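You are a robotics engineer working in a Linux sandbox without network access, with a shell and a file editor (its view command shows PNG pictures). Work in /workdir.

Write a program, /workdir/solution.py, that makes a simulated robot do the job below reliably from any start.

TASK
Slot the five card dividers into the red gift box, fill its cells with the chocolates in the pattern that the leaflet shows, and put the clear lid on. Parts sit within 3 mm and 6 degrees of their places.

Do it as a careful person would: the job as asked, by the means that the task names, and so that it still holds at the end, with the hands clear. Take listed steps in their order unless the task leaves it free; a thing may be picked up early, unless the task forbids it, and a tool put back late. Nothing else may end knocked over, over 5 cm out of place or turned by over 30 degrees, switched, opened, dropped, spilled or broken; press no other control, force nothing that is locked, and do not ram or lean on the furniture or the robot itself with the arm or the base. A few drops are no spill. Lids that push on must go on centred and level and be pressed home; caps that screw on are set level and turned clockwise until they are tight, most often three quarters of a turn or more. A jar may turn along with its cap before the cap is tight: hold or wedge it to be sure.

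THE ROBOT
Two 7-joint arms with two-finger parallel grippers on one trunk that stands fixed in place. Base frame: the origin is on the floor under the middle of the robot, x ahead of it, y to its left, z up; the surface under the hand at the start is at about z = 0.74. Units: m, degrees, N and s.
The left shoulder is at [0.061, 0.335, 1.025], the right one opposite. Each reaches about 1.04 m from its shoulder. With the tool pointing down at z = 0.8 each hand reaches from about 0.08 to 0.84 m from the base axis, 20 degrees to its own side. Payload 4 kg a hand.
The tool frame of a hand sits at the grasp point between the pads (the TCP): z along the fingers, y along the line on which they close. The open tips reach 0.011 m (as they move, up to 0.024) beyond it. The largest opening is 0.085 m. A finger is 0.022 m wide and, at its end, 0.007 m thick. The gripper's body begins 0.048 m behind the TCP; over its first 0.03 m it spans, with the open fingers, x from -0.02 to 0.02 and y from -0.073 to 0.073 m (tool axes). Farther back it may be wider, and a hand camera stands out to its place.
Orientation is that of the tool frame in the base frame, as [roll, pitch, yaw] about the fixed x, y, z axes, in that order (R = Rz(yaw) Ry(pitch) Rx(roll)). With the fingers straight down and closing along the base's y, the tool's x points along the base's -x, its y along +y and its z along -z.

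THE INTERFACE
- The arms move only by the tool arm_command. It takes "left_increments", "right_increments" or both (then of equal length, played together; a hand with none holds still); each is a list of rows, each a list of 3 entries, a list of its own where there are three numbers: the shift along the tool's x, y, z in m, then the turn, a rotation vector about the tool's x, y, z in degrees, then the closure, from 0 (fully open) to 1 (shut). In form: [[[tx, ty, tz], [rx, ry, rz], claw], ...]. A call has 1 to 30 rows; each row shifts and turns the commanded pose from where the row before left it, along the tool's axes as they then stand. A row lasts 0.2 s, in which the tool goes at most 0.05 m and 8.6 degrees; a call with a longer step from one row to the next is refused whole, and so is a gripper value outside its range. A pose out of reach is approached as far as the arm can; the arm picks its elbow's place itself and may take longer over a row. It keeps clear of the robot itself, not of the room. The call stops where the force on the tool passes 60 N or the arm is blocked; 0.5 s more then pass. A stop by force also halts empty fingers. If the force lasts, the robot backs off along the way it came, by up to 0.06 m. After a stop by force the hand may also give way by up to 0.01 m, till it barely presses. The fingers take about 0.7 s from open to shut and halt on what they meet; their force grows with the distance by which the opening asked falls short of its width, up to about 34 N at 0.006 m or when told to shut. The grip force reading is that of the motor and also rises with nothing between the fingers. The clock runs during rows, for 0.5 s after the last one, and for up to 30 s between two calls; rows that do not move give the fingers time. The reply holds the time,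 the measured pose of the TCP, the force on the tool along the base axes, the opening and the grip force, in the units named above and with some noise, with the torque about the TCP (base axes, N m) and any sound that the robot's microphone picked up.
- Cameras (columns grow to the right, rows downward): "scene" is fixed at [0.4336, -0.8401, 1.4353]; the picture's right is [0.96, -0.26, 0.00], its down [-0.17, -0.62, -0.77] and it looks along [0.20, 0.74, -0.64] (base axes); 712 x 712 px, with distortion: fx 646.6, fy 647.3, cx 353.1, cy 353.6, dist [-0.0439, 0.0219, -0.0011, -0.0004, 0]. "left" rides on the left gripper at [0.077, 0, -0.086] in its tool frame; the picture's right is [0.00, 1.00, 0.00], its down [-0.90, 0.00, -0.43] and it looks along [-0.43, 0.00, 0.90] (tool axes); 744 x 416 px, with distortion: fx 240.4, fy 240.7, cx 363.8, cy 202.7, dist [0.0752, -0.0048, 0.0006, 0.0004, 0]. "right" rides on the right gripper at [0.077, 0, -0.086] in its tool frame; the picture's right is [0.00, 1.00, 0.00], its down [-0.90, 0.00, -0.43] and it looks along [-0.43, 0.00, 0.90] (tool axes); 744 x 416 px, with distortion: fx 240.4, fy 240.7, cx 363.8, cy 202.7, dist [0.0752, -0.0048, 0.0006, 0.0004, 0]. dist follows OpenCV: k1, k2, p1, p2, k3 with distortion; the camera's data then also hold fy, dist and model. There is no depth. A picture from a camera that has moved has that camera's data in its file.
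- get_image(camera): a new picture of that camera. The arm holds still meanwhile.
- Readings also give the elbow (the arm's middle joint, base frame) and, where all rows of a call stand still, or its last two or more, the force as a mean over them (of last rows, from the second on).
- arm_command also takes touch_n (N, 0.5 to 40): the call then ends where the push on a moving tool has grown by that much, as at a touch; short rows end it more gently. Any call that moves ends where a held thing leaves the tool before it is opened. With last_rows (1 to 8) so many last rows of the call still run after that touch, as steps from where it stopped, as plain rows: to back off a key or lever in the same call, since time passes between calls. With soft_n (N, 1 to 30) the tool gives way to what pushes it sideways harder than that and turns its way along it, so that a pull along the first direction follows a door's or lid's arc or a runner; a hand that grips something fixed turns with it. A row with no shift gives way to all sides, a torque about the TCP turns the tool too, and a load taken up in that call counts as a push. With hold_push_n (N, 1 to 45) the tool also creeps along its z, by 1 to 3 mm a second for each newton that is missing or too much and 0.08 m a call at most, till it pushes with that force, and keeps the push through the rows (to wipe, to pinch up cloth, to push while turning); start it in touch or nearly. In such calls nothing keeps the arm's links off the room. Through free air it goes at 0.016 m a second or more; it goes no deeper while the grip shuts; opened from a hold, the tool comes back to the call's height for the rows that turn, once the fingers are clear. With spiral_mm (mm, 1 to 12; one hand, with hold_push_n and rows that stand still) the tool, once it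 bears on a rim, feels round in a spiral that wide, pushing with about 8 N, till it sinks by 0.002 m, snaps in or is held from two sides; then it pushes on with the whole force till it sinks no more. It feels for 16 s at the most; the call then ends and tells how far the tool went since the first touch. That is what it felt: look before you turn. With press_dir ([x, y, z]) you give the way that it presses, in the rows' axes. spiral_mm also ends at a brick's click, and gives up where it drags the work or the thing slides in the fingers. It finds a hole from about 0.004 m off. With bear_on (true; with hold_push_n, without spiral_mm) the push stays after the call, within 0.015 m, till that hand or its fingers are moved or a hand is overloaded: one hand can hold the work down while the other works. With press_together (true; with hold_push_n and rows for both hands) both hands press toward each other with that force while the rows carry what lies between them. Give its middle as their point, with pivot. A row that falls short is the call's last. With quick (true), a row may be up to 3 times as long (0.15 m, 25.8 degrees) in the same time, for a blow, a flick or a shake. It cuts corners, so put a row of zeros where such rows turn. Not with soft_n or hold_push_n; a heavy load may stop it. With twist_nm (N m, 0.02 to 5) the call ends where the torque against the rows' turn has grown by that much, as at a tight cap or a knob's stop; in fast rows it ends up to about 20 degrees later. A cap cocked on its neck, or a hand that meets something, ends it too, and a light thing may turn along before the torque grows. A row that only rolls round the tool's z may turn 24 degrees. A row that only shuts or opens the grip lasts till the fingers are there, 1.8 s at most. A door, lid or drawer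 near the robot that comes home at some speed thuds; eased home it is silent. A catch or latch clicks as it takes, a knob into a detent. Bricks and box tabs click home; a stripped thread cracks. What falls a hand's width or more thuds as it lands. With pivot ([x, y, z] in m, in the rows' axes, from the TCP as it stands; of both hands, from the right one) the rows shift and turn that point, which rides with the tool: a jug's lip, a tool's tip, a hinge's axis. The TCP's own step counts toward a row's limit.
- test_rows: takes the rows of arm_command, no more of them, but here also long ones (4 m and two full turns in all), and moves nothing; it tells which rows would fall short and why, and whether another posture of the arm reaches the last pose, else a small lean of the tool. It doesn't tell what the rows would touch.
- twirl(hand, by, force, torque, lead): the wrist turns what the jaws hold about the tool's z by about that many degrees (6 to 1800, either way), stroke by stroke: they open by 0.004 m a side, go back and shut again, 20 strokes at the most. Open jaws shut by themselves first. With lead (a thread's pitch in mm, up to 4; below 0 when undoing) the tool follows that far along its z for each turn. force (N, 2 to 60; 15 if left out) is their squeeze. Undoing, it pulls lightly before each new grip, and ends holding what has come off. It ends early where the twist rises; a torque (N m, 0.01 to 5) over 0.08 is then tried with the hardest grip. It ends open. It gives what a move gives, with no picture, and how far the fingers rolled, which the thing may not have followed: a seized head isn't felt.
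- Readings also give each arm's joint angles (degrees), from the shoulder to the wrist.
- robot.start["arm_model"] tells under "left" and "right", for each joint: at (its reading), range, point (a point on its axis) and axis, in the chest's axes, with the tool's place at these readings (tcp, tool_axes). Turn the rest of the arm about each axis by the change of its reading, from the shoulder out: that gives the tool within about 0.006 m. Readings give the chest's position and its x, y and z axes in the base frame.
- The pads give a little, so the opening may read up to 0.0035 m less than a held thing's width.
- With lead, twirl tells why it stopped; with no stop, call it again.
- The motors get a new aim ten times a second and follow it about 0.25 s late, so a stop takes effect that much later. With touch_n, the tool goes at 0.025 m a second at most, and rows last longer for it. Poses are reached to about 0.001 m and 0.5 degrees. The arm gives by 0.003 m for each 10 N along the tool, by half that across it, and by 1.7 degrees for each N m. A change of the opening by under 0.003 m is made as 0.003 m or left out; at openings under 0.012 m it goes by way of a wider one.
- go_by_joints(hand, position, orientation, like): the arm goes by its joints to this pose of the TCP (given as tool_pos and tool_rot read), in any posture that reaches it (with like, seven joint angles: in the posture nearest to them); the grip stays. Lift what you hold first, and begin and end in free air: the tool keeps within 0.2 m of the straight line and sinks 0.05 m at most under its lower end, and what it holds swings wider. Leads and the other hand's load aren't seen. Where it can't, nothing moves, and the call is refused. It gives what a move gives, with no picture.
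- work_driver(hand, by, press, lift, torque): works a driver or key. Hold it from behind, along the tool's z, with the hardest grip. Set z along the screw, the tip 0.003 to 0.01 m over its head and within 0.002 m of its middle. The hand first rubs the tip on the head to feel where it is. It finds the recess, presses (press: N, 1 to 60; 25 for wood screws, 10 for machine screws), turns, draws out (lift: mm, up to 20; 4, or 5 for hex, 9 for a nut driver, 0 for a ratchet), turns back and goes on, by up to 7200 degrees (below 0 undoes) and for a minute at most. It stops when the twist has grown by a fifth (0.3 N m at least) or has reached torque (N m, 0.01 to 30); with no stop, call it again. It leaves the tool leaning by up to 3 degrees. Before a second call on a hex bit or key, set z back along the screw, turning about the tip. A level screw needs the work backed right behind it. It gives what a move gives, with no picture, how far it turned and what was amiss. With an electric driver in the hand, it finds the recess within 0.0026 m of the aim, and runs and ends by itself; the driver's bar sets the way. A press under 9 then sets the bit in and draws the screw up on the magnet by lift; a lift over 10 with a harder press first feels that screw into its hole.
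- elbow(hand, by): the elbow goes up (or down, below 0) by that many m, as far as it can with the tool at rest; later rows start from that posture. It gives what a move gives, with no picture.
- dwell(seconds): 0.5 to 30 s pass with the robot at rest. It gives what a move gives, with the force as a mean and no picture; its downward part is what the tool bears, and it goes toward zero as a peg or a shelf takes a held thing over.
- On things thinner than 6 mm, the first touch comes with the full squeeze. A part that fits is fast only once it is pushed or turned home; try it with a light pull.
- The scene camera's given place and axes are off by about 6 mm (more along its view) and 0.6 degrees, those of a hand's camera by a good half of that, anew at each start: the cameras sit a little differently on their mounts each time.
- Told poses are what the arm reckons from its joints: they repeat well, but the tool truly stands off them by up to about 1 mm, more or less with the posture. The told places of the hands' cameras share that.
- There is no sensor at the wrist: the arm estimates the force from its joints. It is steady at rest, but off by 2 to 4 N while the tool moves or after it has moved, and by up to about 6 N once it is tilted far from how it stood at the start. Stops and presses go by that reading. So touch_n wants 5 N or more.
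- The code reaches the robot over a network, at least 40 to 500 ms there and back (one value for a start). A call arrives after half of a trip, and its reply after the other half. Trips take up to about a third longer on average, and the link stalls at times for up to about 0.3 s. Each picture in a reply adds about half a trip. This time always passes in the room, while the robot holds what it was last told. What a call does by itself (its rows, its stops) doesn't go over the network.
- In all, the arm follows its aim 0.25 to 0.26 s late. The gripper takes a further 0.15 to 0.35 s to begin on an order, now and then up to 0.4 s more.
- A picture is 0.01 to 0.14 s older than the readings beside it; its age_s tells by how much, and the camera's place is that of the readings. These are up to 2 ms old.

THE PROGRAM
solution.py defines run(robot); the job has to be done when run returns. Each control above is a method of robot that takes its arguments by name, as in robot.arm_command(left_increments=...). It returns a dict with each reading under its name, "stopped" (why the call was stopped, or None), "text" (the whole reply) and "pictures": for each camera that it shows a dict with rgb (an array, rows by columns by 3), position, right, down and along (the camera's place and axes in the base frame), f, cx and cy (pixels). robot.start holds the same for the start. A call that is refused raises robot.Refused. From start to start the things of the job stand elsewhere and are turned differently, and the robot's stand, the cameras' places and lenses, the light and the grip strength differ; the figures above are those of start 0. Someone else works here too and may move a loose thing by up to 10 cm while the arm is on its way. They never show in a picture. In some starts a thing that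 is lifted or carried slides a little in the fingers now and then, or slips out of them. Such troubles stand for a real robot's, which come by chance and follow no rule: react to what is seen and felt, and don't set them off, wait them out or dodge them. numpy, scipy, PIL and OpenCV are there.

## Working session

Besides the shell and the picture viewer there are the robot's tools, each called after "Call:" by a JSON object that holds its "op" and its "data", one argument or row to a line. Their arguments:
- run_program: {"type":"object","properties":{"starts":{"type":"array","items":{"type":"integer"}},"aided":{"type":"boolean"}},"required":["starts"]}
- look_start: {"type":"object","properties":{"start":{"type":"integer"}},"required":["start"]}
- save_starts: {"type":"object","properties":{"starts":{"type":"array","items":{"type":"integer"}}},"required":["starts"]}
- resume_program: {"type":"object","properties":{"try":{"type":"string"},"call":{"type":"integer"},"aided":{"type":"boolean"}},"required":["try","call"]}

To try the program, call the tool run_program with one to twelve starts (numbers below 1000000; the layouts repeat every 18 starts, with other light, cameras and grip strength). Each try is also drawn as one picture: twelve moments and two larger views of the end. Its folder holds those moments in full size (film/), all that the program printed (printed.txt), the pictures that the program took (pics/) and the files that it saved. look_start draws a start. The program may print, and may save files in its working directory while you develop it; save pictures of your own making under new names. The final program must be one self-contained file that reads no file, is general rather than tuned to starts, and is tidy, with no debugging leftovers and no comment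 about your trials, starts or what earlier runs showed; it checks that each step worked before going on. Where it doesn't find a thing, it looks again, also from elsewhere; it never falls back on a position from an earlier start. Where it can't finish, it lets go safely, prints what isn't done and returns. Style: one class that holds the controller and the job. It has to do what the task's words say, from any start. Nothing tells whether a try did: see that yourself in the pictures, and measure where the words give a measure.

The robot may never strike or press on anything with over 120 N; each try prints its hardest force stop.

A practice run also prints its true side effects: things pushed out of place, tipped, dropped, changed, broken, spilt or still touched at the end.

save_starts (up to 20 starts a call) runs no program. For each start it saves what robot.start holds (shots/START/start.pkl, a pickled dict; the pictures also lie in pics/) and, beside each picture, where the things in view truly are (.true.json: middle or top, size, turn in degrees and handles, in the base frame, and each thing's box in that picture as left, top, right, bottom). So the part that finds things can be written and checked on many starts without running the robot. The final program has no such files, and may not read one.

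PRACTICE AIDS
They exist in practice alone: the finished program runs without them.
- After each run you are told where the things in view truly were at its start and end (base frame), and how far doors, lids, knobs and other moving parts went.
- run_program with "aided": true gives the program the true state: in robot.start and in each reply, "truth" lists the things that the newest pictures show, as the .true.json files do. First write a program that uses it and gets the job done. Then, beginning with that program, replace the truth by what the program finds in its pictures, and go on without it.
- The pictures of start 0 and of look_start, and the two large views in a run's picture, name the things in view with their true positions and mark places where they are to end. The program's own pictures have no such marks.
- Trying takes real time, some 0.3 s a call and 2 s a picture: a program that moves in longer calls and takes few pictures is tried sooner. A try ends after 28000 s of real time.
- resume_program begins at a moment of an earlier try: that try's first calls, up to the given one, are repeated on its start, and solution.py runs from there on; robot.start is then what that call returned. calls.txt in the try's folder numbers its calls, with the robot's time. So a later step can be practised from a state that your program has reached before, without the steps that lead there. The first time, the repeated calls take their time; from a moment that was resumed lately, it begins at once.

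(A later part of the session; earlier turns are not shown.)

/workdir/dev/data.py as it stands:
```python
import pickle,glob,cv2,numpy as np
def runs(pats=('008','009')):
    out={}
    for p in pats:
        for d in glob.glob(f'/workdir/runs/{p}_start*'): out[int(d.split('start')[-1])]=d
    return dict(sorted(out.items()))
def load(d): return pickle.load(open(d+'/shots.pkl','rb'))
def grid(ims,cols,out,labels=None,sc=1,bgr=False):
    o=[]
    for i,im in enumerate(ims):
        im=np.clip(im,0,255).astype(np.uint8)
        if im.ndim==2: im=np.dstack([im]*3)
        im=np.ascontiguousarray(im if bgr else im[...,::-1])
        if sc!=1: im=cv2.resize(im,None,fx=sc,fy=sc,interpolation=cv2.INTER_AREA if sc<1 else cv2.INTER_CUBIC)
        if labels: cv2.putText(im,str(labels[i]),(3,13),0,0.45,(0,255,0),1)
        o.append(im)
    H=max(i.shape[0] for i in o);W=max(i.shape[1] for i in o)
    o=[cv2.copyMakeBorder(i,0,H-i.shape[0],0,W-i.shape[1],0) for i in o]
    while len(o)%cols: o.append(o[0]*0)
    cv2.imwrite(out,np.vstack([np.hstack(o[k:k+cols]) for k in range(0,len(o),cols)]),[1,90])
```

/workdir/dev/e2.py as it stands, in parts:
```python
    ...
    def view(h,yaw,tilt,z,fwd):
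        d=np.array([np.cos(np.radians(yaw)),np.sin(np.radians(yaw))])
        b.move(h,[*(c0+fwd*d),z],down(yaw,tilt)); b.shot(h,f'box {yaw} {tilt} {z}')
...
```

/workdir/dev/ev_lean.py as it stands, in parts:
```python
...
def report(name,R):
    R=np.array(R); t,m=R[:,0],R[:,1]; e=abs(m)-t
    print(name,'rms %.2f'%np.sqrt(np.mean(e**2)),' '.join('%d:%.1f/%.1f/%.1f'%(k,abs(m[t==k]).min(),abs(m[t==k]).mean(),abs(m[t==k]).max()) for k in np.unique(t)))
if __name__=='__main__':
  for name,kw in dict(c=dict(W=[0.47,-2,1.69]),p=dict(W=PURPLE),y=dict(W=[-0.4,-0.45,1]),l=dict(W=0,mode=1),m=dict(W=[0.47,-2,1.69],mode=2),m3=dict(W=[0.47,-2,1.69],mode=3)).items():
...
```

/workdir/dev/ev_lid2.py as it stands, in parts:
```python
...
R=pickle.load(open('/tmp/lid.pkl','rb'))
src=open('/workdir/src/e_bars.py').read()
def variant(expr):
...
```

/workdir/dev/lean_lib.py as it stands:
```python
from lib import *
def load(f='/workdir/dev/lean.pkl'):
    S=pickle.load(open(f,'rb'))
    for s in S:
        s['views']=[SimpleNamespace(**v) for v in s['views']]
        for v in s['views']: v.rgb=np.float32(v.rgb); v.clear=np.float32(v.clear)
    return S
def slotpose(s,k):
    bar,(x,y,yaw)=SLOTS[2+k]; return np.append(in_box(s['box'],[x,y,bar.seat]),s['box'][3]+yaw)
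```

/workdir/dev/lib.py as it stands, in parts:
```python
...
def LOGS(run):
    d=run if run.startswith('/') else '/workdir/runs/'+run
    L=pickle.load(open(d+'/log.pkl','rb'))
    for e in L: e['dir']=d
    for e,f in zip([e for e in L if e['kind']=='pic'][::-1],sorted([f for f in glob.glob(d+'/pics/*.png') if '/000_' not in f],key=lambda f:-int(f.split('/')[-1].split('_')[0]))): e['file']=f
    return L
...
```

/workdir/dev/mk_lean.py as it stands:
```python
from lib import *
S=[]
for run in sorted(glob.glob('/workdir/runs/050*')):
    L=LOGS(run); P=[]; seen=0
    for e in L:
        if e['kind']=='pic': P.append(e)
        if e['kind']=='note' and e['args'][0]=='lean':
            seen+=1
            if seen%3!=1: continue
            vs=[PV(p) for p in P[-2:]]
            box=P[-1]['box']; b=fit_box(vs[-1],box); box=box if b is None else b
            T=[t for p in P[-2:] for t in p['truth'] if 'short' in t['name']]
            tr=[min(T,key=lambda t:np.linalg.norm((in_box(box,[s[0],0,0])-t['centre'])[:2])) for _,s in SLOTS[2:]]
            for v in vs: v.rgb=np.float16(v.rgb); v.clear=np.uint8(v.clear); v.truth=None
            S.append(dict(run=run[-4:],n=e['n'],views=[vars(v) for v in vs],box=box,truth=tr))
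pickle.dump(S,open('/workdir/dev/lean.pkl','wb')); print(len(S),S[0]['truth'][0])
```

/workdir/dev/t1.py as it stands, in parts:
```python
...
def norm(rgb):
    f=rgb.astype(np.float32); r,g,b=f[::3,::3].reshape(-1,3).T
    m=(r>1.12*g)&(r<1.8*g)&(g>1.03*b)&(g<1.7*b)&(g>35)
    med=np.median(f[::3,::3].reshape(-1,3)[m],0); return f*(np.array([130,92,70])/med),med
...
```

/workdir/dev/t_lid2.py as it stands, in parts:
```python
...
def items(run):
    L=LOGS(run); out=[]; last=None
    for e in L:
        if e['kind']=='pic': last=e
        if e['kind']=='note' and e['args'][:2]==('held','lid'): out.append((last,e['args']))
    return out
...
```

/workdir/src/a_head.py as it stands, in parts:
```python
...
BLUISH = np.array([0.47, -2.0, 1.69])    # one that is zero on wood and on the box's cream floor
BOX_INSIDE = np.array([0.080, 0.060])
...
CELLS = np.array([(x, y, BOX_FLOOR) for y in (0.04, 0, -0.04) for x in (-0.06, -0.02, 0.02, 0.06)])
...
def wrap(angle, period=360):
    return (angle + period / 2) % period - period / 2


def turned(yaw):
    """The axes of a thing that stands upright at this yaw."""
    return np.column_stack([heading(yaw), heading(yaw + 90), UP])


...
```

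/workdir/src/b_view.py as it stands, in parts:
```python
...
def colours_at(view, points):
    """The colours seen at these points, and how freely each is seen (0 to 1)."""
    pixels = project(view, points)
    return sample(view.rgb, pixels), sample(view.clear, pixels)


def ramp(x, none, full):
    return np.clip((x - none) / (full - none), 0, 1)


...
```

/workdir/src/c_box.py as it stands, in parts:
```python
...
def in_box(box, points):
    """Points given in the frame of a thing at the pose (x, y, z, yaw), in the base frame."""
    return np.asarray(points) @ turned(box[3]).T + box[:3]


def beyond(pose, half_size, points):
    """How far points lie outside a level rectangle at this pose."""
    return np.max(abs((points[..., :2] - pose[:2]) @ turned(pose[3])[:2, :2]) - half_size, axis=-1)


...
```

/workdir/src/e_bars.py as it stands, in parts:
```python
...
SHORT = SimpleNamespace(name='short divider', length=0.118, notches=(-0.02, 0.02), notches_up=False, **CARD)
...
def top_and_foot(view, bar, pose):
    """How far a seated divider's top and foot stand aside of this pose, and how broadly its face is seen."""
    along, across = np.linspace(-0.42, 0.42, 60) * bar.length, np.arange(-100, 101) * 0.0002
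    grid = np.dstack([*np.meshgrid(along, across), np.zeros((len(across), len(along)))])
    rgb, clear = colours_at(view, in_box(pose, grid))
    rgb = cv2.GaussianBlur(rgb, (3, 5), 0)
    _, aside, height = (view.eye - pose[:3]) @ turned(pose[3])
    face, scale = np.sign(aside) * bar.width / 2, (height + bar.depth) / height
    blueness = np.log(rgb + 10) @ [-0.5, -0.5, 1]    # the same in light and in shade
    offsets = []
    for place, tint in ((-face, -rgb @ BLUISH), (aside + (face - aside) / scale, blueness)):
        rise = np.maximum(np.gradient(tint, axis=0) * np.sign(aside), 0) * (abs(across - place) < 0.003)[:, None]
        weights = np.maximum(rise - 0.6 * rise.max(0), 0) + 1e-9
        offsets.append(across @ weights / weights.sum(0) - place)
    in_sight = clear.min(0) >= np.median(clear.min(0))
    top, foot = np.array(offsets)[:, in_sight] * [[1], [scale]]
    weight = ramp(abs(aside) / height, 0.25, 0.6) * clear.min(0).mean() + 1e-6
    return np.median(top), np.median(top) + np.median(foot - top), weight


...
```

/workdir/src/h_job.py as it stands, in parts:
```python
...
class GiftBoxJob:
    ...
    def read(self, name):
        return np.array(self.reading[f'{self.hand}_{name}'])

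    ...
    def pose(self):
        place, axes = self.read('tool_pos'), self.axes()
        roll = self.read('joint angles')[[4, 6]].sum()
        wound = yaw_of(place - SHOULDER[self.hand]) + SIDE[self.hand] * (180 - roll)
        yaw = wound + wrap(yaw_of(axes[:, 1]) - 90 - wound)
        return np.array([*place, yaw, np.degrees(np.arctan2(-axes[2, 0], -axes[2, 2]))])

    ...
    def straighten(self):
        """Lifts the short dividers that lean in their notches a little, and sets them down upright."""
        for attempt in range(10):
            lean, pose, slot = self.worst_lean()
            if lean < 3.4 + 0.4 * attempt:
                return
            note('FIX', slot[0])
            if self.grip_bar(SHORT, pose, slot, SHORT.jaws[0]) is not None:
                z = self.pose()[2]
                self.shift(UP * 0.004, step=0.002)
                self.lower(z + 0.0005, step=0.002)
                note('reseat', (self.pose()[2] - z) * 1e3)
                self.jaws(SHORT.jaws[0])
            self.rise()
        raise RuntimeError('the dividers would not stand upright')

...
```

Call:
{"op": "run_program", "data": {
  "starts": [2018,2024,2038,2030,152,156,160,163],
  "aided": true
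}}

```text
start 2018: the program ran to its end; ended at 670 s after 481 calls; force stops 0; side effects: none; picture: runs/051_start2018/film.png
truly, at the start (base frame, m): red gift box middle [0.643, 0.061, 0.751], turned 1.0 degrees; long card divider middle [0.681, 0.295, 0.756], turned -69.0 degrees; long card divider middle [0.621, 0.272, 0.756], turned -69.0 degrees; short card divider middle [0.562, 0.249, 0.756], turned -69.0 degrees; short card divider middle [0.592, 0.261, 0.756], turned -69.0 degrees; short card divider middle [0.651, 0.284, 0.756], turned -69.0 degrees; dark chocolate middle [0.491, 0.06, 0.752], turned 150.0 degrees; dark chocolate middle [0.502, -0.178, 0.752], turned 83.0 degrees; dark chocolate middle [0.678, -0.257, 0.764], turned -107.0 degrees; dark chocolate middle [0.506, 0.013, 0.752], turned -95.0 degrees; raspberry chocolate middle [0.548, -0.328, 0.751], turned -180.0 degrees; raspberry chocolate middle [0.645, -0.311, 0.763], turned -64.0 degrees; raspberry chocolate middle [0.658, -0.066, 0.753], turned -2.0 degrees; raspberry chocolate middle [0.789, -0.272, 0.751], turned -175.0 degrees; white truffle middle [0.724, -0.079, 0.752], turned 44.0 degrees; white truffle middle [0.781, -0.05, 0.752], turned 42.0 degrees
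truly, at the end (base frame, m): red gift box middle [0.639, 0.063, 0.751], turned 0.0 degrees; long card divider middle [0.639, 0.043, 0.752], turned 0.0 degrees; long card divider middle [0.639, 0.083, 0.752], turned 0.0 degrees; short card divider middle [0.679, 0.063, 0.752], turned -90.0 degrees; short card divider middle [0.639, 0.063, 0.752], turned -90.0 degrees; short card divider middle [0.598, 0.063, 0.752], turned -90.0 degrees; dark chocolate middle [0.491, 0.06, 0.752], turned 150.0 degrees; dark chocolate middle [0.502, -0.178, 0.752], turned 83.0 degrees; dark chocolate middle [0.678, -0.257, 0.764], turned -107.0 degrees; dark chocolate middle [0.506, 0.013, 0.752], turned -95.0 degrees; raspberry chocolate middle [0.548, -0.328, 0.751], turned -180.0 degrees; raspberry chocolate middle [0.645, -0.311, 0.763], turned -64.0 degrees; raspberry chocolate middle [0.658, -0.066, 0.753], turned -2.0 degrees; raspberry chocolate middle [0.789, -0.272, 0.751], turned -175.0 degrees; white truffle middle [0.724, -0.079, 0.752], turned 44.0 degrees; white truffle middle [0.781, -0.05, 0.752], turned 42.0 degrees

start 2024: the program ran to its end; ended at 541 s after 444 calls; force stops 0; side effects: none; picture: runs/051_start2024/film.png
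truly, at the start (base frame, m): red gift box middle [0.596, -0.077, 0.751], turned -86.0 degrees; long card divider middle [0.699, 0.245, 0.756], turned -66.0 degrees; long card divider middle [0.64, 0.219, 0.756], turned -66.0 degrees; short card divider middle [0.582, 0.193, 0.756], turned -66.0 degrees; short card divider middle [0.611, 0.206, 0.756], turned -66.0 degrees; short card divider middle [0.67, 0.232, 0.756], turned -66.0 degrees; dark chocolate middle [0.506, -0.391, 0.757], turned -149.0 degrees; dark chocolate middle [0.736, -0.42, 0.752], turned -72.0 degrees; dark chocolate middle [0.472, -0.124, 0.752], turned 51.0 degrees; dark chocolate middle [0.445, -0.39, 0.752], turned 104.0 degrees; raspberry chocolate middle [0.757, -0.357, 0.751], turned 10.0 degrees; raspberry chocolate middle [0.568, -0.466, 0.751], turned -83.0 degrees; raspberry chocolate middle [0.485, -0.212, 0.751], turned -159.0 degrees; raspberry chocolate middle [0.763, -0.119, 0.751], turned -141.0 degrees; white truffle middle [0.496, -0.442, 0.752], turned -64.0 degrees; white truffle middle [0.676, -0.283, 0.764], turned -37.0 degrees
truly, at the end (base frame, m): red gift box middle [0.595, -0.088, 0.751], turned -85.0 degrees; long card divider middle [0.615, -0.087, 0.752], turned -85.0 degrees; long card divider middle [0.575, -0.091, 0.752], turned -84.0 degrees; short card divider middle [0.592, -0.048, 0.752], turned 6.0 degrees; short card divider middle [0.595, -0.088, 0.752], turned 5.0 degrees; short card divider middle [0.599, -0.129, 0.752], turned 5.0 degrees; dark chocolate middle [0.506, -0.391, 0.757], turned -149.0 degrees; dark chocolate middle [0.736, -0.42, 0.752], turned -72.0 degrees; dark chocolate middle [0.472, -0.124, 0.752], turned 51.0 degrees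; dark chocolate middle [0.445, -0.39, 0.752], turned 104.0 degrees; raspberry chocolate middle [0.757, -0.357, 0.751], turned 10.0 degrees; raspberry chocolate middle [0.568, -0.466, 0.751], turned -83.0 degrees; raspberry chocolate middle [0.485, -0.212, 0.751], turned -159.0 degrees; raspberry chocolate middle [0.763, -0.119, 0.751], turned -141.0 degrees; white truffle middle [0.496, -0.442, 0.752], turned -64.0 degrees; white truffle middle [0.676, -0.283, 0.764], turned -37.0 degrees

start 2038: the program ran to its end; ended at 612 s after 495 calls; force stops 0; side effects: none; picture: runs/051_start2038/film.png
truly, at the start (base frame, m): red gift box middle [0.584, 0.142, 0.751], turned -89.0 degrees; long card divider middle [0.656, 0.358, 0.756], turned -74.0 degrees; long card divider middle [0.594, 0.341, 0.756], turned -74.0 degrees; short card divider middle [0.533, 0.323, 0.756], turned -74.0 degrees; short card divider middle [0.564, 0.332, 0.756], turned -74.0 degrees; short card divider middle [0.625, 0.349, 0.756], turned -74.0 degrees; dark chocolate middle [0.443, -0.071, 0.752], turned 41.0 degrees; dark chocolate middle [0.583, -0.093, 0.764], turned -108.0 degrees; dark chocolate middle [0.459, 0.223, 0.752], turned -5.0 degrees; dark chocolate middle [0.449, 0.053, 0.752], turned -159.0 degrees; raspberry chocolate middle [0.456, -0.003, 0.751], turned 87.0 degrees; raspberry chocolate middle [0.637, -0.21, 0.763], turned -71.0 degrees; raspberry chocolate middle [0.508, -0.3, 0.751], turned -129.0 degrees; raspberry chocolate middle [0.539, -0.23, 0.763], turned -81.0 degrees; white truffle middle [0.737, -0.095, 0.752], turned -43.0 degrees; white truffle middle [0.508, -0.158, 0.764], turned 65.0 degrees
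truly, at the end (base frame, m): red gift box middle [0.584, 0.142, 0.751], turned -89.0 degrees; long card divider middle [0.604, 0.143, 0.752], turned -89.0 degrees; long card divider middle [0.563, 0.142, 0.752], turned -89.0 degrees; short card divider middle [0.583, 0.182, 0.752], turned 1.0 degrees; short card divider middle [0.584, 0.142, 0.752], turned 1.0 degrees; short card divider middle [0.584, 0.102, 0.752], turned 1.0 degrees; dark chocolate middle [0.443, -0.071, 0.752], turned 41.0 degrees; dark chocolate middle [0.583, -0.093, 0.764], turned -108.0 degrees; dark chocolate middle [0.459, 0.223, 0.752], turned -5.0 degrees; dark chocolate middle [0.449, 0.053, 0.752], turned -159.0 degrees; raspberry chocolate middle [0.456, -0.003, 0.751], turned 87.0 degrees; raspberry chocolate middle [0.637, -0.21, 0.763], turned -71.0 degrees; raspberry chocolate middle [0.508, -0.3, 0.751], turned -129.0 degrees; raspberry chocolate middle [0.539, -0.23, 0.763], turned -81.0 degrees; white truffle middle [0.737, -0.095, 0.752], turned -43.0 degrees; white truffle middle [0.508, -0.158, 0.764], turned 65.0 degrees

start 2030: the program ran to its end; ended at 885 s after 566 calls; force stops 0; side effects: none; picture: runs/051_start2030/film.png
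truly, at the start (base frame, m): red gift box middle [0.435, 0.194, 0.751], turned 109.0 degrees; long card divider middle [0.732, 0.301, 0.756], turned -74.0 degrees; long card divider middle [0.671, 0.284, 0.756], turned -74.0 degrees; short card divider middle [0.609, 0.266, 0.756], turned -74.0 degrees; short card divider middle [0.64, 0.275, 0.756], turned -74.0 degrees; short card divider middle [0.702, 0.292, 0.756], turned -74.0 degrees; dark chocolate middle [0.488, -0.195, 0.752], turned -128.0 degrees; dark chocolate middle [0.729, -0.191, 0.752], turned 91.0 degrees; dark chocolate middle [0.505, -0.026, 0.752], turned -37.0 degrees; dark chocolate middle [0.563, -0.376, 0.752], turned 7.0 degrees; raspberry chocolate middle [0.572, -0.018, 0.751], turned -56.0 degrees; raspberry chocolate middle [0.734, -0.359, 0.751], turned -123.0 degrees; raspberry chocolate middle [0.73, -0.093, 0.751], turned 177.0 degrees; raspberry chocolate middle [0.474, -0.321, 0.751], turned -115.0 degrees; white truffle middle [0.781, -0.31, 0.754], turned -118.0 degrees; white truffle middle [0.565, -0.262, 0.764], turned 109.0 degrees
truly, at the end (base frame, m): red gift box middle [0.433, 0.198, 0.751], turned 108.0 degrees; long card divider middle [0.452, 0.205, 0.752], turned -72.0 degrees; long card divider middle [0.414, 0.192, 0.752], turned -72.0 degrees; short card divider middle [0.433, 0.198, 0.752], turned -162.0 degrees; short card divider middle [0.42, 0.237, 0.752], turned -162.0 degrees; short card divider middle [0.445, 0.16, 0.752], turned -162.0 degrees; dark chocolate middle [0.488, -0.195, 0.752], turned -128.0 degrees; dark chocolate middle [0.729, -0.191, 0.752], turned 91.0 degrees; dark chocolate middle [0.505, -0.026, 0.752], turned -37.0 degrees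; dark chocolate middle [0.563, -0.376, 0.752], turned 7.0 degrees; raspberry chocolate middle [0.572, -0.018, 0.751], turned -56.0 degrees; raspberry chocolate middle [0.734, -0.359, 0.751], turned -123.0 degrees; raspberry chocolate middle [0.73, -0.093, 0.751], turned 177.0 degrees; raspberry chocolate middle [0.474, -0.321, 0.751], turned -115.0 degrees; white truffle middle [0.781, -0.31, 0.754], turned -118.0 degrees; white truffle middle [0.565, -0.262, 0.764], turned 109.0 degrees

start 152: the program ran to its end; ended at 541 s after 444 calls; force stops 0; side effects: none; picture: runs/051_start152/film.png
truly, at the start (base frame, m): red gift box middle [0.596, -0.077, 0.751], turned -86.0 degrees; long card divider middle [0.699, 0.245, 0.756], turned -66.0 degrees; long card divider middle [0.64, 0.219, 0.756], turned -66.0 degrees; short card divider middle [0.582, 0.193, 0.756], turned -66.0 degrees; short card divider middle [0.611, 0.206, 0.756], turned -66.0 degrees; short card divider middle [0.67, 0.232, 0.756], turned -66.0 degrees; dark chocolate middle [0.506, -0.391, 0.757], turned -149.0 degrees; dark chocolate middle [0.736, -0.42, 0.752], turned -72.0 degrees; dark chocolate middle [0.472, -0.124, 0.752], turned 51.0 degrees; dark chocolate middle [0.445, -0.39, 0.752], turned 104.0 degrees; raspberry chocolate middle [0.757, -0.357, 0.751], turned 10.0 degrees; raspberry chocolate middle [0.568, -0.466, 0.751], turned -83.0 degrees; raspberry chocolate middle [0.485, -0.212, 0.751], turned -159.0 degrees; raspberry chocolate middle [0.763, -0.119, 0.751], turned -141.0 degrees; white truffle middle [0.496, -0.442, 0.752], turned -64.0 degrees; white truffle middle [0.676, -0.283, 0.764], turned -37.0 degrees
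truly, at the end (base frame, m): red gift box middle [0.595, -0.078, 0.751], turned -85.0 degrees; long card divider middle [0.615, -0.076, 0.752], turned -85.0 degrees; long card divider middle [0.575, -0.079, 0.752], turned -85.0 degrees; short card divider middle [0.598, -0.118, 0.752], turned 5.0 degrees; short card divider middle [0.595, -0.078, 0.752], turned 5.0 degrees; short card divider middle [0.591, -0.037, 0.752], turned 5.0 degrees; dark chocolate middle [0.506, -0.391, 0.757], turned -149.0 degrees; dark chocolate middle [0.736, -0.42, 0.752], turned -72.0 degrees; dark chocolate middle [0.472, -0.124, 0.752], turned 51.0 degrees; dark chocolate middle [0.445, -0.39, 0.752], turned 104.0 degrees; raspberry chocolate middle [0.757, -0.357, 0.751], turned 10.0 degrees; raspberry chocolate middle [0.568, -0.466, 0.751], turned -83.0 degrees; raspberry chocolate middle [0.485, -0.212, 0.751], turned -159.0 degrees; raspberry chocolate middle [0.763, -0.119, 0.751], turned -141.0 degrees; white truffle middle [0.496, -0.442, 0.752], turned -64.0 degrees; white truffle middle [0.676, -0.283, 0.764], turned -37.0 degrees

start 156: the program ran to its end; ended at 569 s after 403 calls; force stops 0; side effects: none; picture: runs/051_start156/film.png
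truly, at the start (base frame, m): red gift box middle [0.646, 0.077, 0.751], turned -92.0 degrees; long card divider middle [0.644, 0.278, 0.756], turned -89.0 degrees; long card divider middle [0.58, 0.277, 0.756], turned -89.0 degrees; short card divider middle [0.516, 0.276, 0.756], turned -89.0 degrees; short card divider middle [0.548, 0.277, 0.756], turned -89.0 degrees; short card divider middle [0.612, 0.278, 0.756], turned -89.0 degrees; dark chocolate middle [0.775, -0.076, 0.757], turned -31.0 degrees; dark chocolate middle [0.811, -0.022, 0.752], turned -135.0 degrees; dark chocolate middle [0.668, -0.07, 0.764], turned -109.0 degrees; dark chocolate middle [0.513, 0.104, 0.752], turned -22.0 degrees; raspberry chocolate middle [0.747, -0.257, 0.763], turned -142.0 degrees; raspberry chocolate middle [0.513, -0.022, 0.751], turned -40.0 degrees; raspberry chocolate middle [0.674, -0.323, 0.751], turned -33.0 degrees; raspberry chocolate middle [0.756, -0.344, 0.751], turned -104.0 degrees; white truffle middle [0.588, -0.243, 0.764], turned -116.0 degrees; white truffle middle [0.577, -0.16, 0.764], turned 162.0 degrees
truly, at the end (base frame, m): red gift box middle [0.644, 0.074, 0.751], turned -92.0 degrees; long card divider middle [0.664, 0.073, 0.752], turned -92.0 degrees; long card divider middle [0.624, 0.075, 0.752], turned -92.0 degrees; short card divider middle [0.642, 0.033, 0.752], turned -2.0 degrees; short card divider middle [0.646, 0.114, 0.752], turned -3.0 degrees; short card divider middle [0.644, 0.073, 0.752], turned -2.0 degrees; dark chocolate middle [0.775, -0.076, 0.757], turned -31.0 degrees; dark chocolate middle [0.811, -0.022, 0.752], turned -135.0 degrees; dark chocolate middle [0.668, -0.07, 0.764], turned -109.0 degrees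; dark chocolate middle [0.513, 0.104, 0.752], turned -22.0 degrees; raspberry chocolate middle [0.747, -0.257, 0.763], turned -142.0 degrees; raspberry chocolate middle [0.513, -0.022, 0.751], turned -40.0 degrees; raspberry chocolate middle [0.674, -0.323, 0.751], turned -33.0 degrees; raspberry chocolate middle [0.756, -0.344, 0.751], turned -104.0 degrees; white truffle middle [0.588, -0.243, 0.764], turned -116.0 degrees; white truffle middle [0.577, -0.16, 0.764], turned 162.0 degrees

start 160: the program ran to its end; ended at 631 s after 481 calls; force stops 0; side effects: none; picture: runs/051_start160/film.png
truly, at the start (base frame, m): red gift box middle [0.552, 0.091, 0.751], turned -177.0 degrees; long card divider middle [0.591, 0.347, 0.756], turned -106.0 degrees; long card divider middle [0.529, 0.365, 0.756], turned -106.0 degrees; short card divider middle [0.467, 0.382, 0.756], turned -106.0 degrees; short card divider middle [0.498, 0.373, 0.756], turned -106.0 degrees; short card divider middle [0.56, 0.356, 0.756], turned -106.0 degrees; dark chocolate middle [0.486, 0.209, 0.752], turned 150.0 degrees; dark chocolate middle [0.747, 0.049, 0.752], turned -83.0 degrees; dark chocolate middle [0.74, -0.291, 0.752], turned -137.0 degrees; dark chocolate middle [0.535, -0.21, 0.764], turned 72.0 degrees; raspberry chocolate middle [0.768, -0.213, 0.751], turned 129.0 degrees; raspberry chocolate middle [0.568, -0.086, 0.763], turned -85.0 degrees; raspberry chocolate middle [0.678, 0.132, 0.751], turned 180.0 degrees; raspberry chocolate middle [0.477, -0.281, 0.751], turned -55.0 degrees; white truffle middle [0.598, -0.314, 0.752], turned -48.0 degrees; white truffle middle [0.577, -0.264, 0.752], turned -119.0 degrees
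truly, at the end (base frame, m): red gift box middle [0.551, 0.091, 0.751], turned -178.0 degrees; long card divider middle [0.552, 0.071, 0.752], turned -178.0 degrees; long card divider middle [0.551, 0.111, 0.752], turned -178.0 degrees; short card divider middle [0.592, 0.093, 0.752], turned -89.0 degrees; short card divider middle [0.511, 0.09, 0.752], turned -88.0 degrees; short card divider middle [0.551, 0.091, 0.752], turned -88.0 degrees; dark chocolate middle [0.486, 0.209, 0.752], turned 150.0 degrees; dark chocolate middle [0.747, 0.049, 0.752], turned -83.0 degrees; dark chocolate middle [0.74, -0.291, 0.752], turned -137.0 degrees; dark chocolate middle [0.535, -0.21, 0.764], turned 72.0 degrees; raspberry chocolate middle [0.768, -0.213, 0.751], turned 129.0 degrees; raspberry chocolate middle [0.568, -0.086, 0.763], turned -85.0 degrees; raspberry chocolate middle [0.678, 0.132, 0.751], turned 180.0 degrees; raspberry chocolate middle [0.477, -0.281, 0.751], turned -55.0 degrees; white truffle middle [0.598, -0.314, 0.752], turned -48.0 degrees; white truffle middle [0.577, -0.264, 0.752], turned -119.0 degrees

start 163: the program ran to its end; ended at 656 s after 484 calls; force stops 0; side effects: none; picture: runs/051_start163/film.png
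truly, at the start (base frame, m): red gift box middle [0.614, 0.083, 0.751], turned 51.0 degrees; long card divider middle [0.801, 0.337, 0.756], turned -108.0 degrees; long card divider middle [0.74, 0.357, 0.756], turned -108.0 degrees; short card divider middle [0.679, 0.377, 0.756], turned -108.0 degrees; short card divider middle [0.71, 0.367, 0.756], turned -108.0 degrees; short card divider middle [0.77, 0.347, 0.756], turned -108.0 degrees; dark chocolate middle [0.61, -0.15, 0.764], turned -55.0 degrees; dark chocolate middle [0.728, -0.352, 0.752], turned 116.0 degrees; dark chocolate middle [0.54, -0.242, 0.752], turned 12.0 degrees; dark chocolate middle [0.764, 0.0, 0.752], turned -151.0 degrees; raspberry chocolate middle [0.533, -0.178, 0.751], turned 125.0 degrees; raspberry chocolate middle [0.786, -0.174, 0.751], turned 44.0 degrees; raspberry chocolate middle [0.677, -0.142, 0.763], turned -47.0 degrees; raspberry chocolate middle [0.784, -0.09, 0.751], turned -169.0 degrees; white truffle middle [0.677, -0.353, 0.753], turned -117.0 degrees; white truffle middle [0.599, -0.231, 0.764], turned -78.0 degrees
truly, at the end (base frame, m): red gift box middle [0.611, 0.081, 0.751], turned 51.0 degrees; long card divider middle [0.626, 0.068, 0.752], turned -129.0 degrees; long card divider middle [0.595, 0.094, 0.752], turned -129.0 degrees; short card divider middle [0.611, 0.08, 0.752], turned -40.0 degrees; short card divider middle [0.636, 0.112, 0.752], turned -39.0 degrees; short card divider middle [0.585, 0.049, 0.752], turned -41.0 degrees; dark chocolate middle [0.61, -0.15, 0.764], turned -55.0 degrees; dark chocolate middle [0.728, -0.352, 0.752], turned 116.0 degrees; dark chocolate middle [0.54, -0.242, 0.752], turned 12.0 degrees; dark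 chocolate middle [0.764, 0.0, 0.752], turned -151.0 degrees; raspberry chocolate middle [0.533, -0.178, 0.751], turned 125.0 degrees; raspberry chocolate middle [0.786, -0.174, 0.751], turned 44.0 degrees; raspberry chocolate middle [0.677, -0.142, 0.763], turned -47.0 degrees; raspberry chocolate middle [0.784, -0.09, 0.751], turned -169.0 degrees; white truffle middle [0.677, -0.353, 0.753], turned -117.0 degrees; white truffle middle [0.599, -0.231, 0.764], turned -78.0 degrees
```

```bash
cd /workdir/dev; python rep_tilt.py 051
```

```text
152  0,1,2 1,2,0 1,2,0 1,0,2 0,0,0 0,0,4 8,0,6>0,1,3 0,0,0 0,0,2 5,0,0>0,1,0 0,0,0 0,0,0 0,0,0
156  72:STOPPED 3,0,0 0,2,0 0,0,1 4,4,4>0,1,1 4,8(-6.7),0>4,0,0 4,0,0>1,0,0 0,3,3 0,0,2 396:STOPPED 397:NOTIN 0,0,1
160  0,0,0 1,3,3>1,0,0 0,1,0(1.4) 4(-2.5),1,4(-2.5) 0,0,0 0,0,0 3,0,0 3,5,0>7(-5.4),0,4(-2.1)>0,1,0 0,0,0 2,1,1 3(-1.7),2,2(-0.4) 0,0,0 0,0,0
163  4,4(-2.7),0>0,0,0 0,0,0 0,0,0 7(-5.5),0,0>0,0,0 0,1,0 0,3,4(-2.1) 1,1,3 4,3,7(-3.3)>0,7,0>0,0,0 0,0,3(-1.7) 0,0,3(-1.6) 0,0,3(-1.1) 0,0,0 1,3(-1.5),1
2018  1,0,0 0,6(-3.3),0 0,4(-2.3),0 2,7(-3.6),3>3,0,0 4,3,0>0,3,0 0,0,0 2,1,0 0,0,0 0,0,2 0(-5.8),0,1>0,0,1 0,0,0 0,0,0 0,0,0
2024  0,0,0 2,0,0 1,0,0 0,0,0 0,3,3 0,0,2 0,0,1 0,3,0 0,0,7(-5.0)>0,0,0 3,2,0 1,3,0 0,1,0 0,1,2
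2030  0,0,3 0,4,0>2(3.9),0,0>0,1,0 0,1,0 0,0,0 4(6.0),0,2>0,0,0 0,1,0 3,0,6>3,0,0 0,7,0>1,0,0 0,3,0 5,0,5>0,0,0 0,6,0>0,0,0 0,0,0 0,0,1
2038  0,1,0 0,0,0 0,0,3(-1.6) 8,2,7>0,1,6>0,0,0 0,1,0 3,6,2>2,0,2 1,0,4 2,0,5>3,0,0 3,0,0 2,0,0 0,5,0>0,0,0 0,0,0 0,0,2
0 242 [0.  0.4 5.8]
1 41 [0.1 0.8 2.1]
2 26 [0.4 1.8 3.9]
3 33 [1.1 2.5 3.9]
4 19 [2.1 3.3 6. ]
5 6 [3.7 4.3 4.7]
6 6 [3.3 5.  6. ]
7 8 [3.3 5.2 6.4]
8 3 [6.7 7.2 7.4]
fixed [27  1] others [10  7  2  5  1  0  1  2]
```

```bash
cd /workdir/dev; sed -i "s#runs/050\*#runs/051*#; s#lean.pkl#lean2.pkl#; s#run\[-4:\]#run.split('start')[-1]#" mk_lean.py; python mk_lean.py; cat > ev_lean3.py <<'EOF'
from lean_lib import *
S=load('/workdir/dev/lean2.pkl')
def tf(view,bar,pose,win=0.003,frac=0.6,top='lin',foot='log',off=10,blur=(3,5)):
    along, across = np.linspace(-0.42, 0.42, 60) * bar.length, np.arange(-100, 101) * 0.0002
    grid = np.dstack([*np.meshgrid(along, across), np.zeros((len(across), len(along)))])
    rgb, clear = colours_at(view, in_box(pose, grid))
    rgb = cv2.GaussianBlur(rgb, blur, 0)
    _, aside, height = (view.eye - pose[:3]) @ turned(pose[3])
    face, scale = np.sign(aside) * bar.width / 2, (height + bar.depth) / height
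    Q=dict(lin=rgb@BLUISH,log=np.log(rgb + off) @ [-0.5, -0.5, 1],y=rgb@[-0.4,-0.45,1],lum=rgb@[.5,.5,0],logp=np.log(rgb+off)@[0,-1,1])
    offsets = []
    for place, tint in ((-face, -Q[top]) if top!='lum' else (face,-Q[top]), (aside + (face - aside) / scale, Q[foot])):
        rise = np.maximum(np.gradient(tint, axis=0) * np.sign(aside), 0) * (abs(across - place) < win)[:, None]
        weights = np.maximum(rise - frac * rise.max(0), 0) + 1e-9
        offsets.append(across @ weights / weights.sum(0) - place)
    in_sight = clear.min(0) >= np.median(clear.min(0))
    top, foot = np.array(offsets)[:, in_sight] * [[1], [scale]]
    return np.median(top), np.median(top) + np.median(foot - top), abs(aside)/height, clear.min(0).mean()
def report(name,R):
    R=np.array(R); t,m=R[:,0],R[:,1]; e=abs(m)-t
    print(name,'rms %.2f'%np.sqrt(np.mean(e**2)),' '.join('%d:%.1f/%.1f/%.1f'%(k,abs(m[t==k]).min(),abs(m[t==k]).mean(),abs(m[t==k]).max()) for k in np.unique(t)))
if __name__=='__main__':
  for kw in [{},dict(win=0.004),dict(win=0.004,foot='lin'),dict(win=0.004,top='y'),dict(win=0.004,top='lum'),dict(win=0.004,top='log'),dict(win=0.004,foot='y'),dict(win=0.004,off=40),dict(win=0.004,frac=0.4),dict(win=0.004,frac=0.8),dict(win=0.004,blur=(7,5))]:
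    R=[]
    for s in S:
        for k in range(3):
            o=np.array([tf(v,SHORT,slotpose(s,k),**kw) for v in s['views']]); l=np.degrees((o[:,0]-o[:,1])/0.016)
            w=ramp(o[:,2],0.25,0.6)*o[:,3]+1e-6
            R.append((s['truth'][k]['tilt'],np.average(l,weights=w),int(s['run']),k,s['n'],*l,*o[:,2],*o[:,3],*(o[:,0]*1e3)))
    report(str(kw),R); R=np.array(R)
    if not kw: print(np.round(R[(abs(abs(R[:,1])-R[:,0])>1.7)|(R[:,0]>=6)],1))
EOF
python ev_lean3.py
```

```text
128 {'name': 'short card divider', 'centre': [0.596, -0.077, 0.752], 'size': [0.118, 0.002, 0.016], 'yaw': 3.0, 'tilt': 1, 'foot_top_z': [0.744, 0.76]}
{} rms 0.77 0:0.0/0.4/6.0 1:0.1/0.8/2.1 2:0.4/1.8/3.9 3:1.1/2.5/3.9 4:2.0/3.3/6.0 5:3.7/4.3/4.7 6:3.3/5.0/6.0 7:3.3/5.2/6.4 8:6.7/7.2/7.4
[[   6.    -5.5  152.     1.   265.    -6.1   -4.4    0.8    0.4    1.     1.    -2.    -0.7]
 [   8.    -7.4  152.     2.   265.    -8.6   -7.2    0.3    0.9    1.     1.    -0.9    0.4]
 [   8.    -6.7  156.     0.   289.    -7.3   -6.     0.6    0.7    1.     1.    -1.6    0.8]
 [   4.    -2.1  160.     1.   336.    -3.3    0.2    0.9    0.4    1.     1.    -2.    -0.5]
 [   7.    -5.4  160.     2.   336.    -6.9   -4.7    0.4    0.9    1.     1.    -1.3    0.3]
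 [   7.    -5.5  163.     2.   229.    -6.4   -5.2    0.4    0.9    1.     1.    -0.5    1.4]
 [   4.    -2.   163.     1.   293.    -2.2   -1.7    0.9    0.4    1.     1.    -2.5    0.6]
 [   7.    -3.3  163.     1.   343.    -2.8   -4.2    0.9    0.4    1.     1.    -2.7   -0.5]
 [   7.     6.2  163.     0.   359.     6.2    6.3    0.6    0.7    1.     1.    -0.7    1.9]
 [   3.    -1.1  163.     1.   437.    -1.3   -0.6    0.9    0.4    1.     1.    -2.4    0.4]
 [   6.    -3.3 2018.     0.   164.    -5.    -1.2    0.7    0.5    1.     1.    -0.1    0.8]
 [   4.    -2.3 2018.     0.   188.    -3.7   -0.6    0.7    0.5    1.     1.    -0.8    0.4]
 [   7.    -3.6 2018.     0.   217.    -5.6   -1.2    0.7    0.5    1.     1.    -1.7   -0.6]
 [   0.    -6.  2018.     2.   399.    11.8  -15.1    0.4    0.8    1.     1.     1.    -1. ]
 [   7.    -5.  2024.     1.   330.    -5.3   -4.4    0.8    0.4    1.     1.     1.4   -0. ]
 [   2.     3.9 2030.     2.   185.     7.     2.7    0.4    0.9    1.     1.     0.9    1.7]
 [   4.     6.  2030.     2.   276.    10.4    4.4    0.4    0.9    1.     1.     1.     1.9]
 [   6.    -4.9 2030.     1.   347.    -4.9   -4.9    0.9    0.4    1.     1.    -0.9   -0.9]
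 [   7.     5.9 2030.     0.   392.     5.4    6.4    0.6    0.7    1.     1.     0.1    0.6]
 [   6.     5.3 2030.     0.   505.     4.7    5.8    0.6    0.7    1.     1.     0.     0.8]
 [   7.    -6.4 2038.     1.   203.    -4.1  -11.     0.8    0.4    1.     1.    -2.3   -0.9]
 [   8.    -7.4 2038.     2.   203.    -7.2   -7.5    0.4    0.9    1.     1.    -1.7    0.3]
 [   6.    -6.  2038.     1.   219.    -4.2  -10.2    0.8    0.4    1.     1.    -1.9   -0.7]
 [   6.     4.9 2038.     0.   286.     4.8    5.     0.6    0.6    1.     1.    -0.1    1.7]]
{'win': 0.004} rms 0.90 0:0.0/0.6/5.6 1:0.0/0.9/3.2 2:0.4/1.9/4.3 3:1.6/2.7/4.6 4:2.3/3.9/7.3 5:3.6/5.0/7.7 6:3.3/6.0/8.6 7:3.6/6.1/8.4 8:6.7/7.1/7.5
{'win': 0.004, 'foot': 'lin'} rms 2.00 0:0.0/1.4/6.3 1:0.2/1.6/6.2 2:0.7/2.8/6.9 3:0.4/3.1/7.1 4:2.4/4.9/9.2 5:2.8/5.5/9.0 6:3.9/7.2/10.1 7:3.7/7.0/9.5 8:6.4/6.8/7.3
{'win': 0.004, 'top': 'y'} rms 0.83 0:0.0/0.5/3.0 1:0.0/0.9/3.1 2:0.4/1.9/4.3 3:1.6/2.7/4.6 4:2.7/4.1/6.8 5:3.5/5.0/7.7 6:4.3/6.2/8.6 7:5.8/6.4/8.4 8:6.7/7.1/7.5
{'win': 0.004, 'top': 'lum'} rms 1.06 0:0.0/0.9/2.5 1:0.1/1.1/2.9 2:0.0/1.9/4.1 3:0.9/3.1/5.4 4:2.5/4.1/7.1 5:4.4/5.7/8.3 6:3.5/6.3/9.0 7:4.1/6.9/8.5 8:7.6/8.9/9.8
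{'win': 0.004, 'top': 'log'} rms 4.06 0:0.0/3.5/9.0 1:0.2/3.9/9.6 2:0.3/3.8/8.0 3:0.1/5.5/11.5 4:0.1/5.5/11.2 5:1.2/6.7/12.2 6:1.7/6.0/8.9 7:4.3/8.4/13.7 8:11.8/13.6/16.2
{'win': 0.004, 'foot': 'y'} rms 1.60 0:0.0/1.1/6.3 1:0.1/1.2/5.0 2:0.1/2.5/5.8 3:0.8/3.0/6.6 4:0.8/4.4/8.9 5:3.0/5.4/8.6 6:1.4/6.6/9.7 7:2.0/6.5/9.4 8:6.8/6.9/7.1
{'win': 0.004, 'off': 40} rms 1.03 0:0.0/0.7/5.7 1:0.0/0.9/3.9 2:0.5/2.1/4.8 3:1.7/2.8/5.2 4:2.7/4.1/8.0 5:3.5/5.1/7.9 6:3.9/6.3/8.8 7:4.1/6.4/8.6 8:6.7/7.1/7.4
{'win': 0.004, 'frac': 0.4} rms 0.90 0:0.0/0.6/5.6 1:0.0/0.8/2.8 2:0.1/1.9/4.0 3:1.6/2.6/4.3 4:2.5/3.8/6.2 5:3.4/4.8/7.1 6:3.6/5.8/8.0 7:3.6/5.9/7.7 8:6.7/6.9/7.4
{'win': 0.004, 'frac': 0.8} rms 0.99 0:0.0/0.6/5.4 1:0.1/0.9/4.0 2:0.9/2.0/5.1 3:1.5/2.8/5.7 4:2.0/4.0/8.1 5:4.0/5.2/7.9 6:3.2/6.2/8.7 7:3.6/6.3/8.4 8:6.7/7.2/7.5
{'win': 0.004, 'blur': (7, 5)} rms 0.94 0:0.0/0.6/5.6 1:0.2/0.9/3.2 2:0.4/1.9/4.3 3:1.6/2.7/4.7 4:2.3/4.0/7.3 5:3.6/5.0/7.8 6:3.3/6.1/8.7 7:3.6/6.2/8.4 8:6.8/7.1/7.5
```

```bash
cd /workdir; cp src_bak9/a_head.py src_bak9/b_view.py src/; python - <<'EOF'
p='src/e_bars.py'; s=open(p).read()
s=s.replace("""    blueness = np.log(rgb + 10) @ [-0.5, -0.5, 1]    # the same in light and in shade
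""","""    yellow, blue = rgb @ [0.4, 0.45, -1], np.log(rgb + 10) @ [-0.5, -0.5, 1]    # neither shows a shadow's edge
""")
s=s.replace("((-face, -rgb @ BLUISH), (aside + (face - aside) / scale, blueness))","((-face, yellow), (aside + (face - aside) / scale, blue))")
s=s.replace("(abs(across - place) < 0.003)[:, None]\n        weights = np.maximum(rise","(abs(across - place) < 0.004)[:, None]\n        weights = np.maximum(rise")
s=s.replace("np.arange(-100, 101) * 0.0002\n    grid = np.dstack([*np.meshgrid(along, across), np.zeros((len(across), len(along)))])\n    rgb, clear = colours_at(view, in_box(pose, grid))\n    rgb = cv2","np.arange(-110, 111) * 0.0002\n    grid = np.dstack([*np.meshgrid(along, across), np.zeros((len(across), len(along)))])\n    rgb, clear = colours_at(view, in_box(pose, grid))\n    rgb = cv2")
open(p,'w').write(s)
p='src/h_job.py'; s=open(p).read()
s=s.replace("lean < 3.4 + 0.4 * attempt","lean < 3.7 + 0.4 * attempt")
open(p,'w').write(s)
EOF
cd dev; cat > ev_lean4.py <<'EOF'
from ev_lean3 import *
for f in ('lean.pkl','lean2.pkl'):
    S=load('/workdir/dev/'+f); R=[]
    for s in S:
        for k in range(3):
            *e,w=np.transpose([top_and_foot(v,SHORT,slotpose(s,k)) for v in s['views']]); t,ft=np.average(e,axis=1,weights=w)
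            R.append((s['truth'][k]['tilt'],np.degrees((t-ft)/0.016)))
    report(f,R)
EOF
python ev_lean4.py; cat rep4.py; cat build.py
```

```text
lean.pkl rms 0.83 0:0.0/0.6/2.9 1:0.0/1.1/3.1 2:0.3/1.9/3.1 3:0.3/2.2/3.5 4:2.8/3.7/5.5 5:3.4/4.3/5.0 6:4.3/5.7/7.5 7:5.2/5.7/6.1 8:7.5/7.5/7.5
lean2.pkl rms 0.83 0:0.0/0.5/3.0 1:0.0/0.9/3.1 2:0.4/1.9/4.3 3:1.6/2.7/4.6 4:2.7/4.1/6.8 5:3.5/5.0/7.7 6:4.3/6.2/8.6 7:5.8/6.4/8.4 8:6.7/7.1/7.5
"""One line a run."""
import sys,pickle,numpy as np,glob
for run in sorted(sum([glob.glob('/workdir/runs/'+r+'*') for r in sys.argv[1:]],[])):
    L=pickle.load(open(run+'/log.pkl','rb')); out=[]; final={}; rel=False; lid=None; pushes=0; no=0
    for e in L:
        if e['kind']!='note': continue
        a=e['args']; k=a[0]; n=e['n']
        if k=='STOPPED': out.append('%d:%s'%(n,'SLIP' if 'held' in a[1] else a[1][:80]))
        if k=='TEXT' and not any('TEXT' in o for o in out): out.append('%d:TEXT %s'%(n,a[1][:70]))
        if k in('REFUSED','NOTFOUND','stray','edges','meeting'): out.append('%d:%s'%(n,k))
        if k=='FAILED': out.append('%d:FAILED %s'%(n,a[1].splitlines()[-1]))
        if k=='after':
            if a[1]=='lid': lid=a[2] is not None and np.round([*a[2][:2],a[2][3],a[4]]).astype(int).tolist()
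            elif a[2] is not None and (np.abs(a[2]).max()>2.5 or a[4]>6): out.append('%d:after%s'%(n,np.round([*a[2],a[4]]).tolist()))
        if k=='pressed' and abs(a[2])>1.6: out.append('%d:pressed%.1f'%(n,a[2]))
        if k=='seat' and abs(a[2]-(0 if a[1]=='lid' else 7))>(1.5 if a[1]=='lid' else 4): out.append('%d:seat%s%.0f'%(n,a[1][:2],a[2]))
        if k=='bite' and a[2]<1: out.append('%d:miss%s'%(n,a[1][:2]))
        if k=='gripped' and not 23.5<a[1]<28.5: out.append('%d:G%.0f'%(n,a[1]))
        if k=='touch' and a[1]>4: out.append('%d:touch%.0f'%(n,a[1]))
        if k=='release': rel=True
        if k=='pushed': pushes+=1
        if k=='cell':
            ok=a[3] and a[3][0]==a[2] and a[3][1]
            if (a[3] is not None or rel) and not ok: out.append('%d:c%d%s=%s'%(n,a[1],a[2][0],a[3] and str(a[3][0])[0]+'~'*(not a[3][1])))
            if ok: final[a[1]]=np.linalg.norm(a[4])
            rel=False
    s=' '.join(out); print(run.split('start')[-1],'cells',len(final),'worst %.1f'%max(final.values(),default=0),'push',pushes,'lid',lid,'|',s if len(s)<700 else s[:550]+' ... '+s[-120:])
import glob,sys,re
src='\n\n\n'.join(open(f).read().strip('\n') for f in sorted(glob.glob('/workdir/src/*.py')))+'\n'
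if 'final' in sys.argv:
    src=''.join(l for l in src.splitlines(True) if not l.lstrip().startswith('note(') and '#DEV' not in l)
else:
    src+=open('/workdir/dev/debug_tail.py').read()
    r=''
    if 'resume' in sys.argv:
        import pickle,numpy as np
        run,n,code=sys.argv[sys.argv.index('resume')+1:][:3]; L=[e for e in pickle.load(open('/workdir/runs/'+run+'/log.pkl','rb')) if e['n']<=int(n)]
        P=[e for e in L if e['kind']=='pic']; M={e['cam']:e['mount'].tolist() for e in P if e['mount'] is not None}
        r='job.mount={k:np.array(v) for k,v in %r.items()}\njob.box=np.array(%r)\njob.hand=%r\n'%(M,P[-1]['box'].tolist(),P[-1]['cam'])
        r+='job.reading=job.robot.arm_command(**{job.hand+"_increments":[[[0,0,0],[0,0,0],0.0]]})\n' if 'hold' not in sys.argv else ''
        r+=code.replace(';;','\n')
    if 'code' in sys.argv: r=open(sys.argv[sys.argv.index('code')+1]).read()
    src+='\nRESUME=%r\n'%r
open('/workdir/solution.py','w').write(src); compile(src,'s','exec'); print(len(src.splitlines()),'lines')
```

```bash
cd /workdir/dev; cat > rep_true.py <<'EOF'
"""Aided runs: true errors in the last picture that shows the box."""
from lib import *
for run in sorted(sum([glob.glob('/workdir/runs/'+r+'*') for r in sys.argv[1:]],[])):
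    L=LOGS(run); P=[e for e in L if e['kind']=='pic' and e.get('truth') and any('box' in t['name'] for t in e['truth'])]
    T=P[-1]['truth']; b=[t for t in T if 'box' in t['name']][0]; box=np.array([*b['centre'][:2],0.74,b['yaw']]); out={}
    for t in T:
        p=(np.array(t['centre'])-box[:3])@turned(box[3]); n=t['name']
        if t is b or beyond(box,BOX_INSIDE,np.array(t['centre']))>0: continue
        if 'long' in n: k,e,y='L',np.hypot(p[0],abs(p[1])-0.02),wrap(t['yaw']-box[3],180)
        elif 'short' in n: k,e,y='S',np.hypot(p[1],wrap(p[0],0.04)),wrap(t['yaw']-box[3]-90,180)
        elif 'lid' in n: k,e,y='lid',np.hypot(*p[:2]),wrap(t['yaw']-box[3],90)
        else: k,e,y='C',np.linalg.norm((CELLS-p)[:,:2],axis=1).min(),0
        out.setdefault(k,[]).append((e*1e3,abs(y),t.get('tilt',0)))
    fixes=sum(e['kind']=='note' and e['args'][0]=='FIX' for e in L)
    print(run.split('start')[-1],'fixes',fixes,' '.join('%s x%d %.1fmm y%d t%d;'%(k,len(v),*np.max(v,0)) for k,v in sorted(out.items())))
EOF
cd ..; python dev/build.py
```

```text
1833 lines
```

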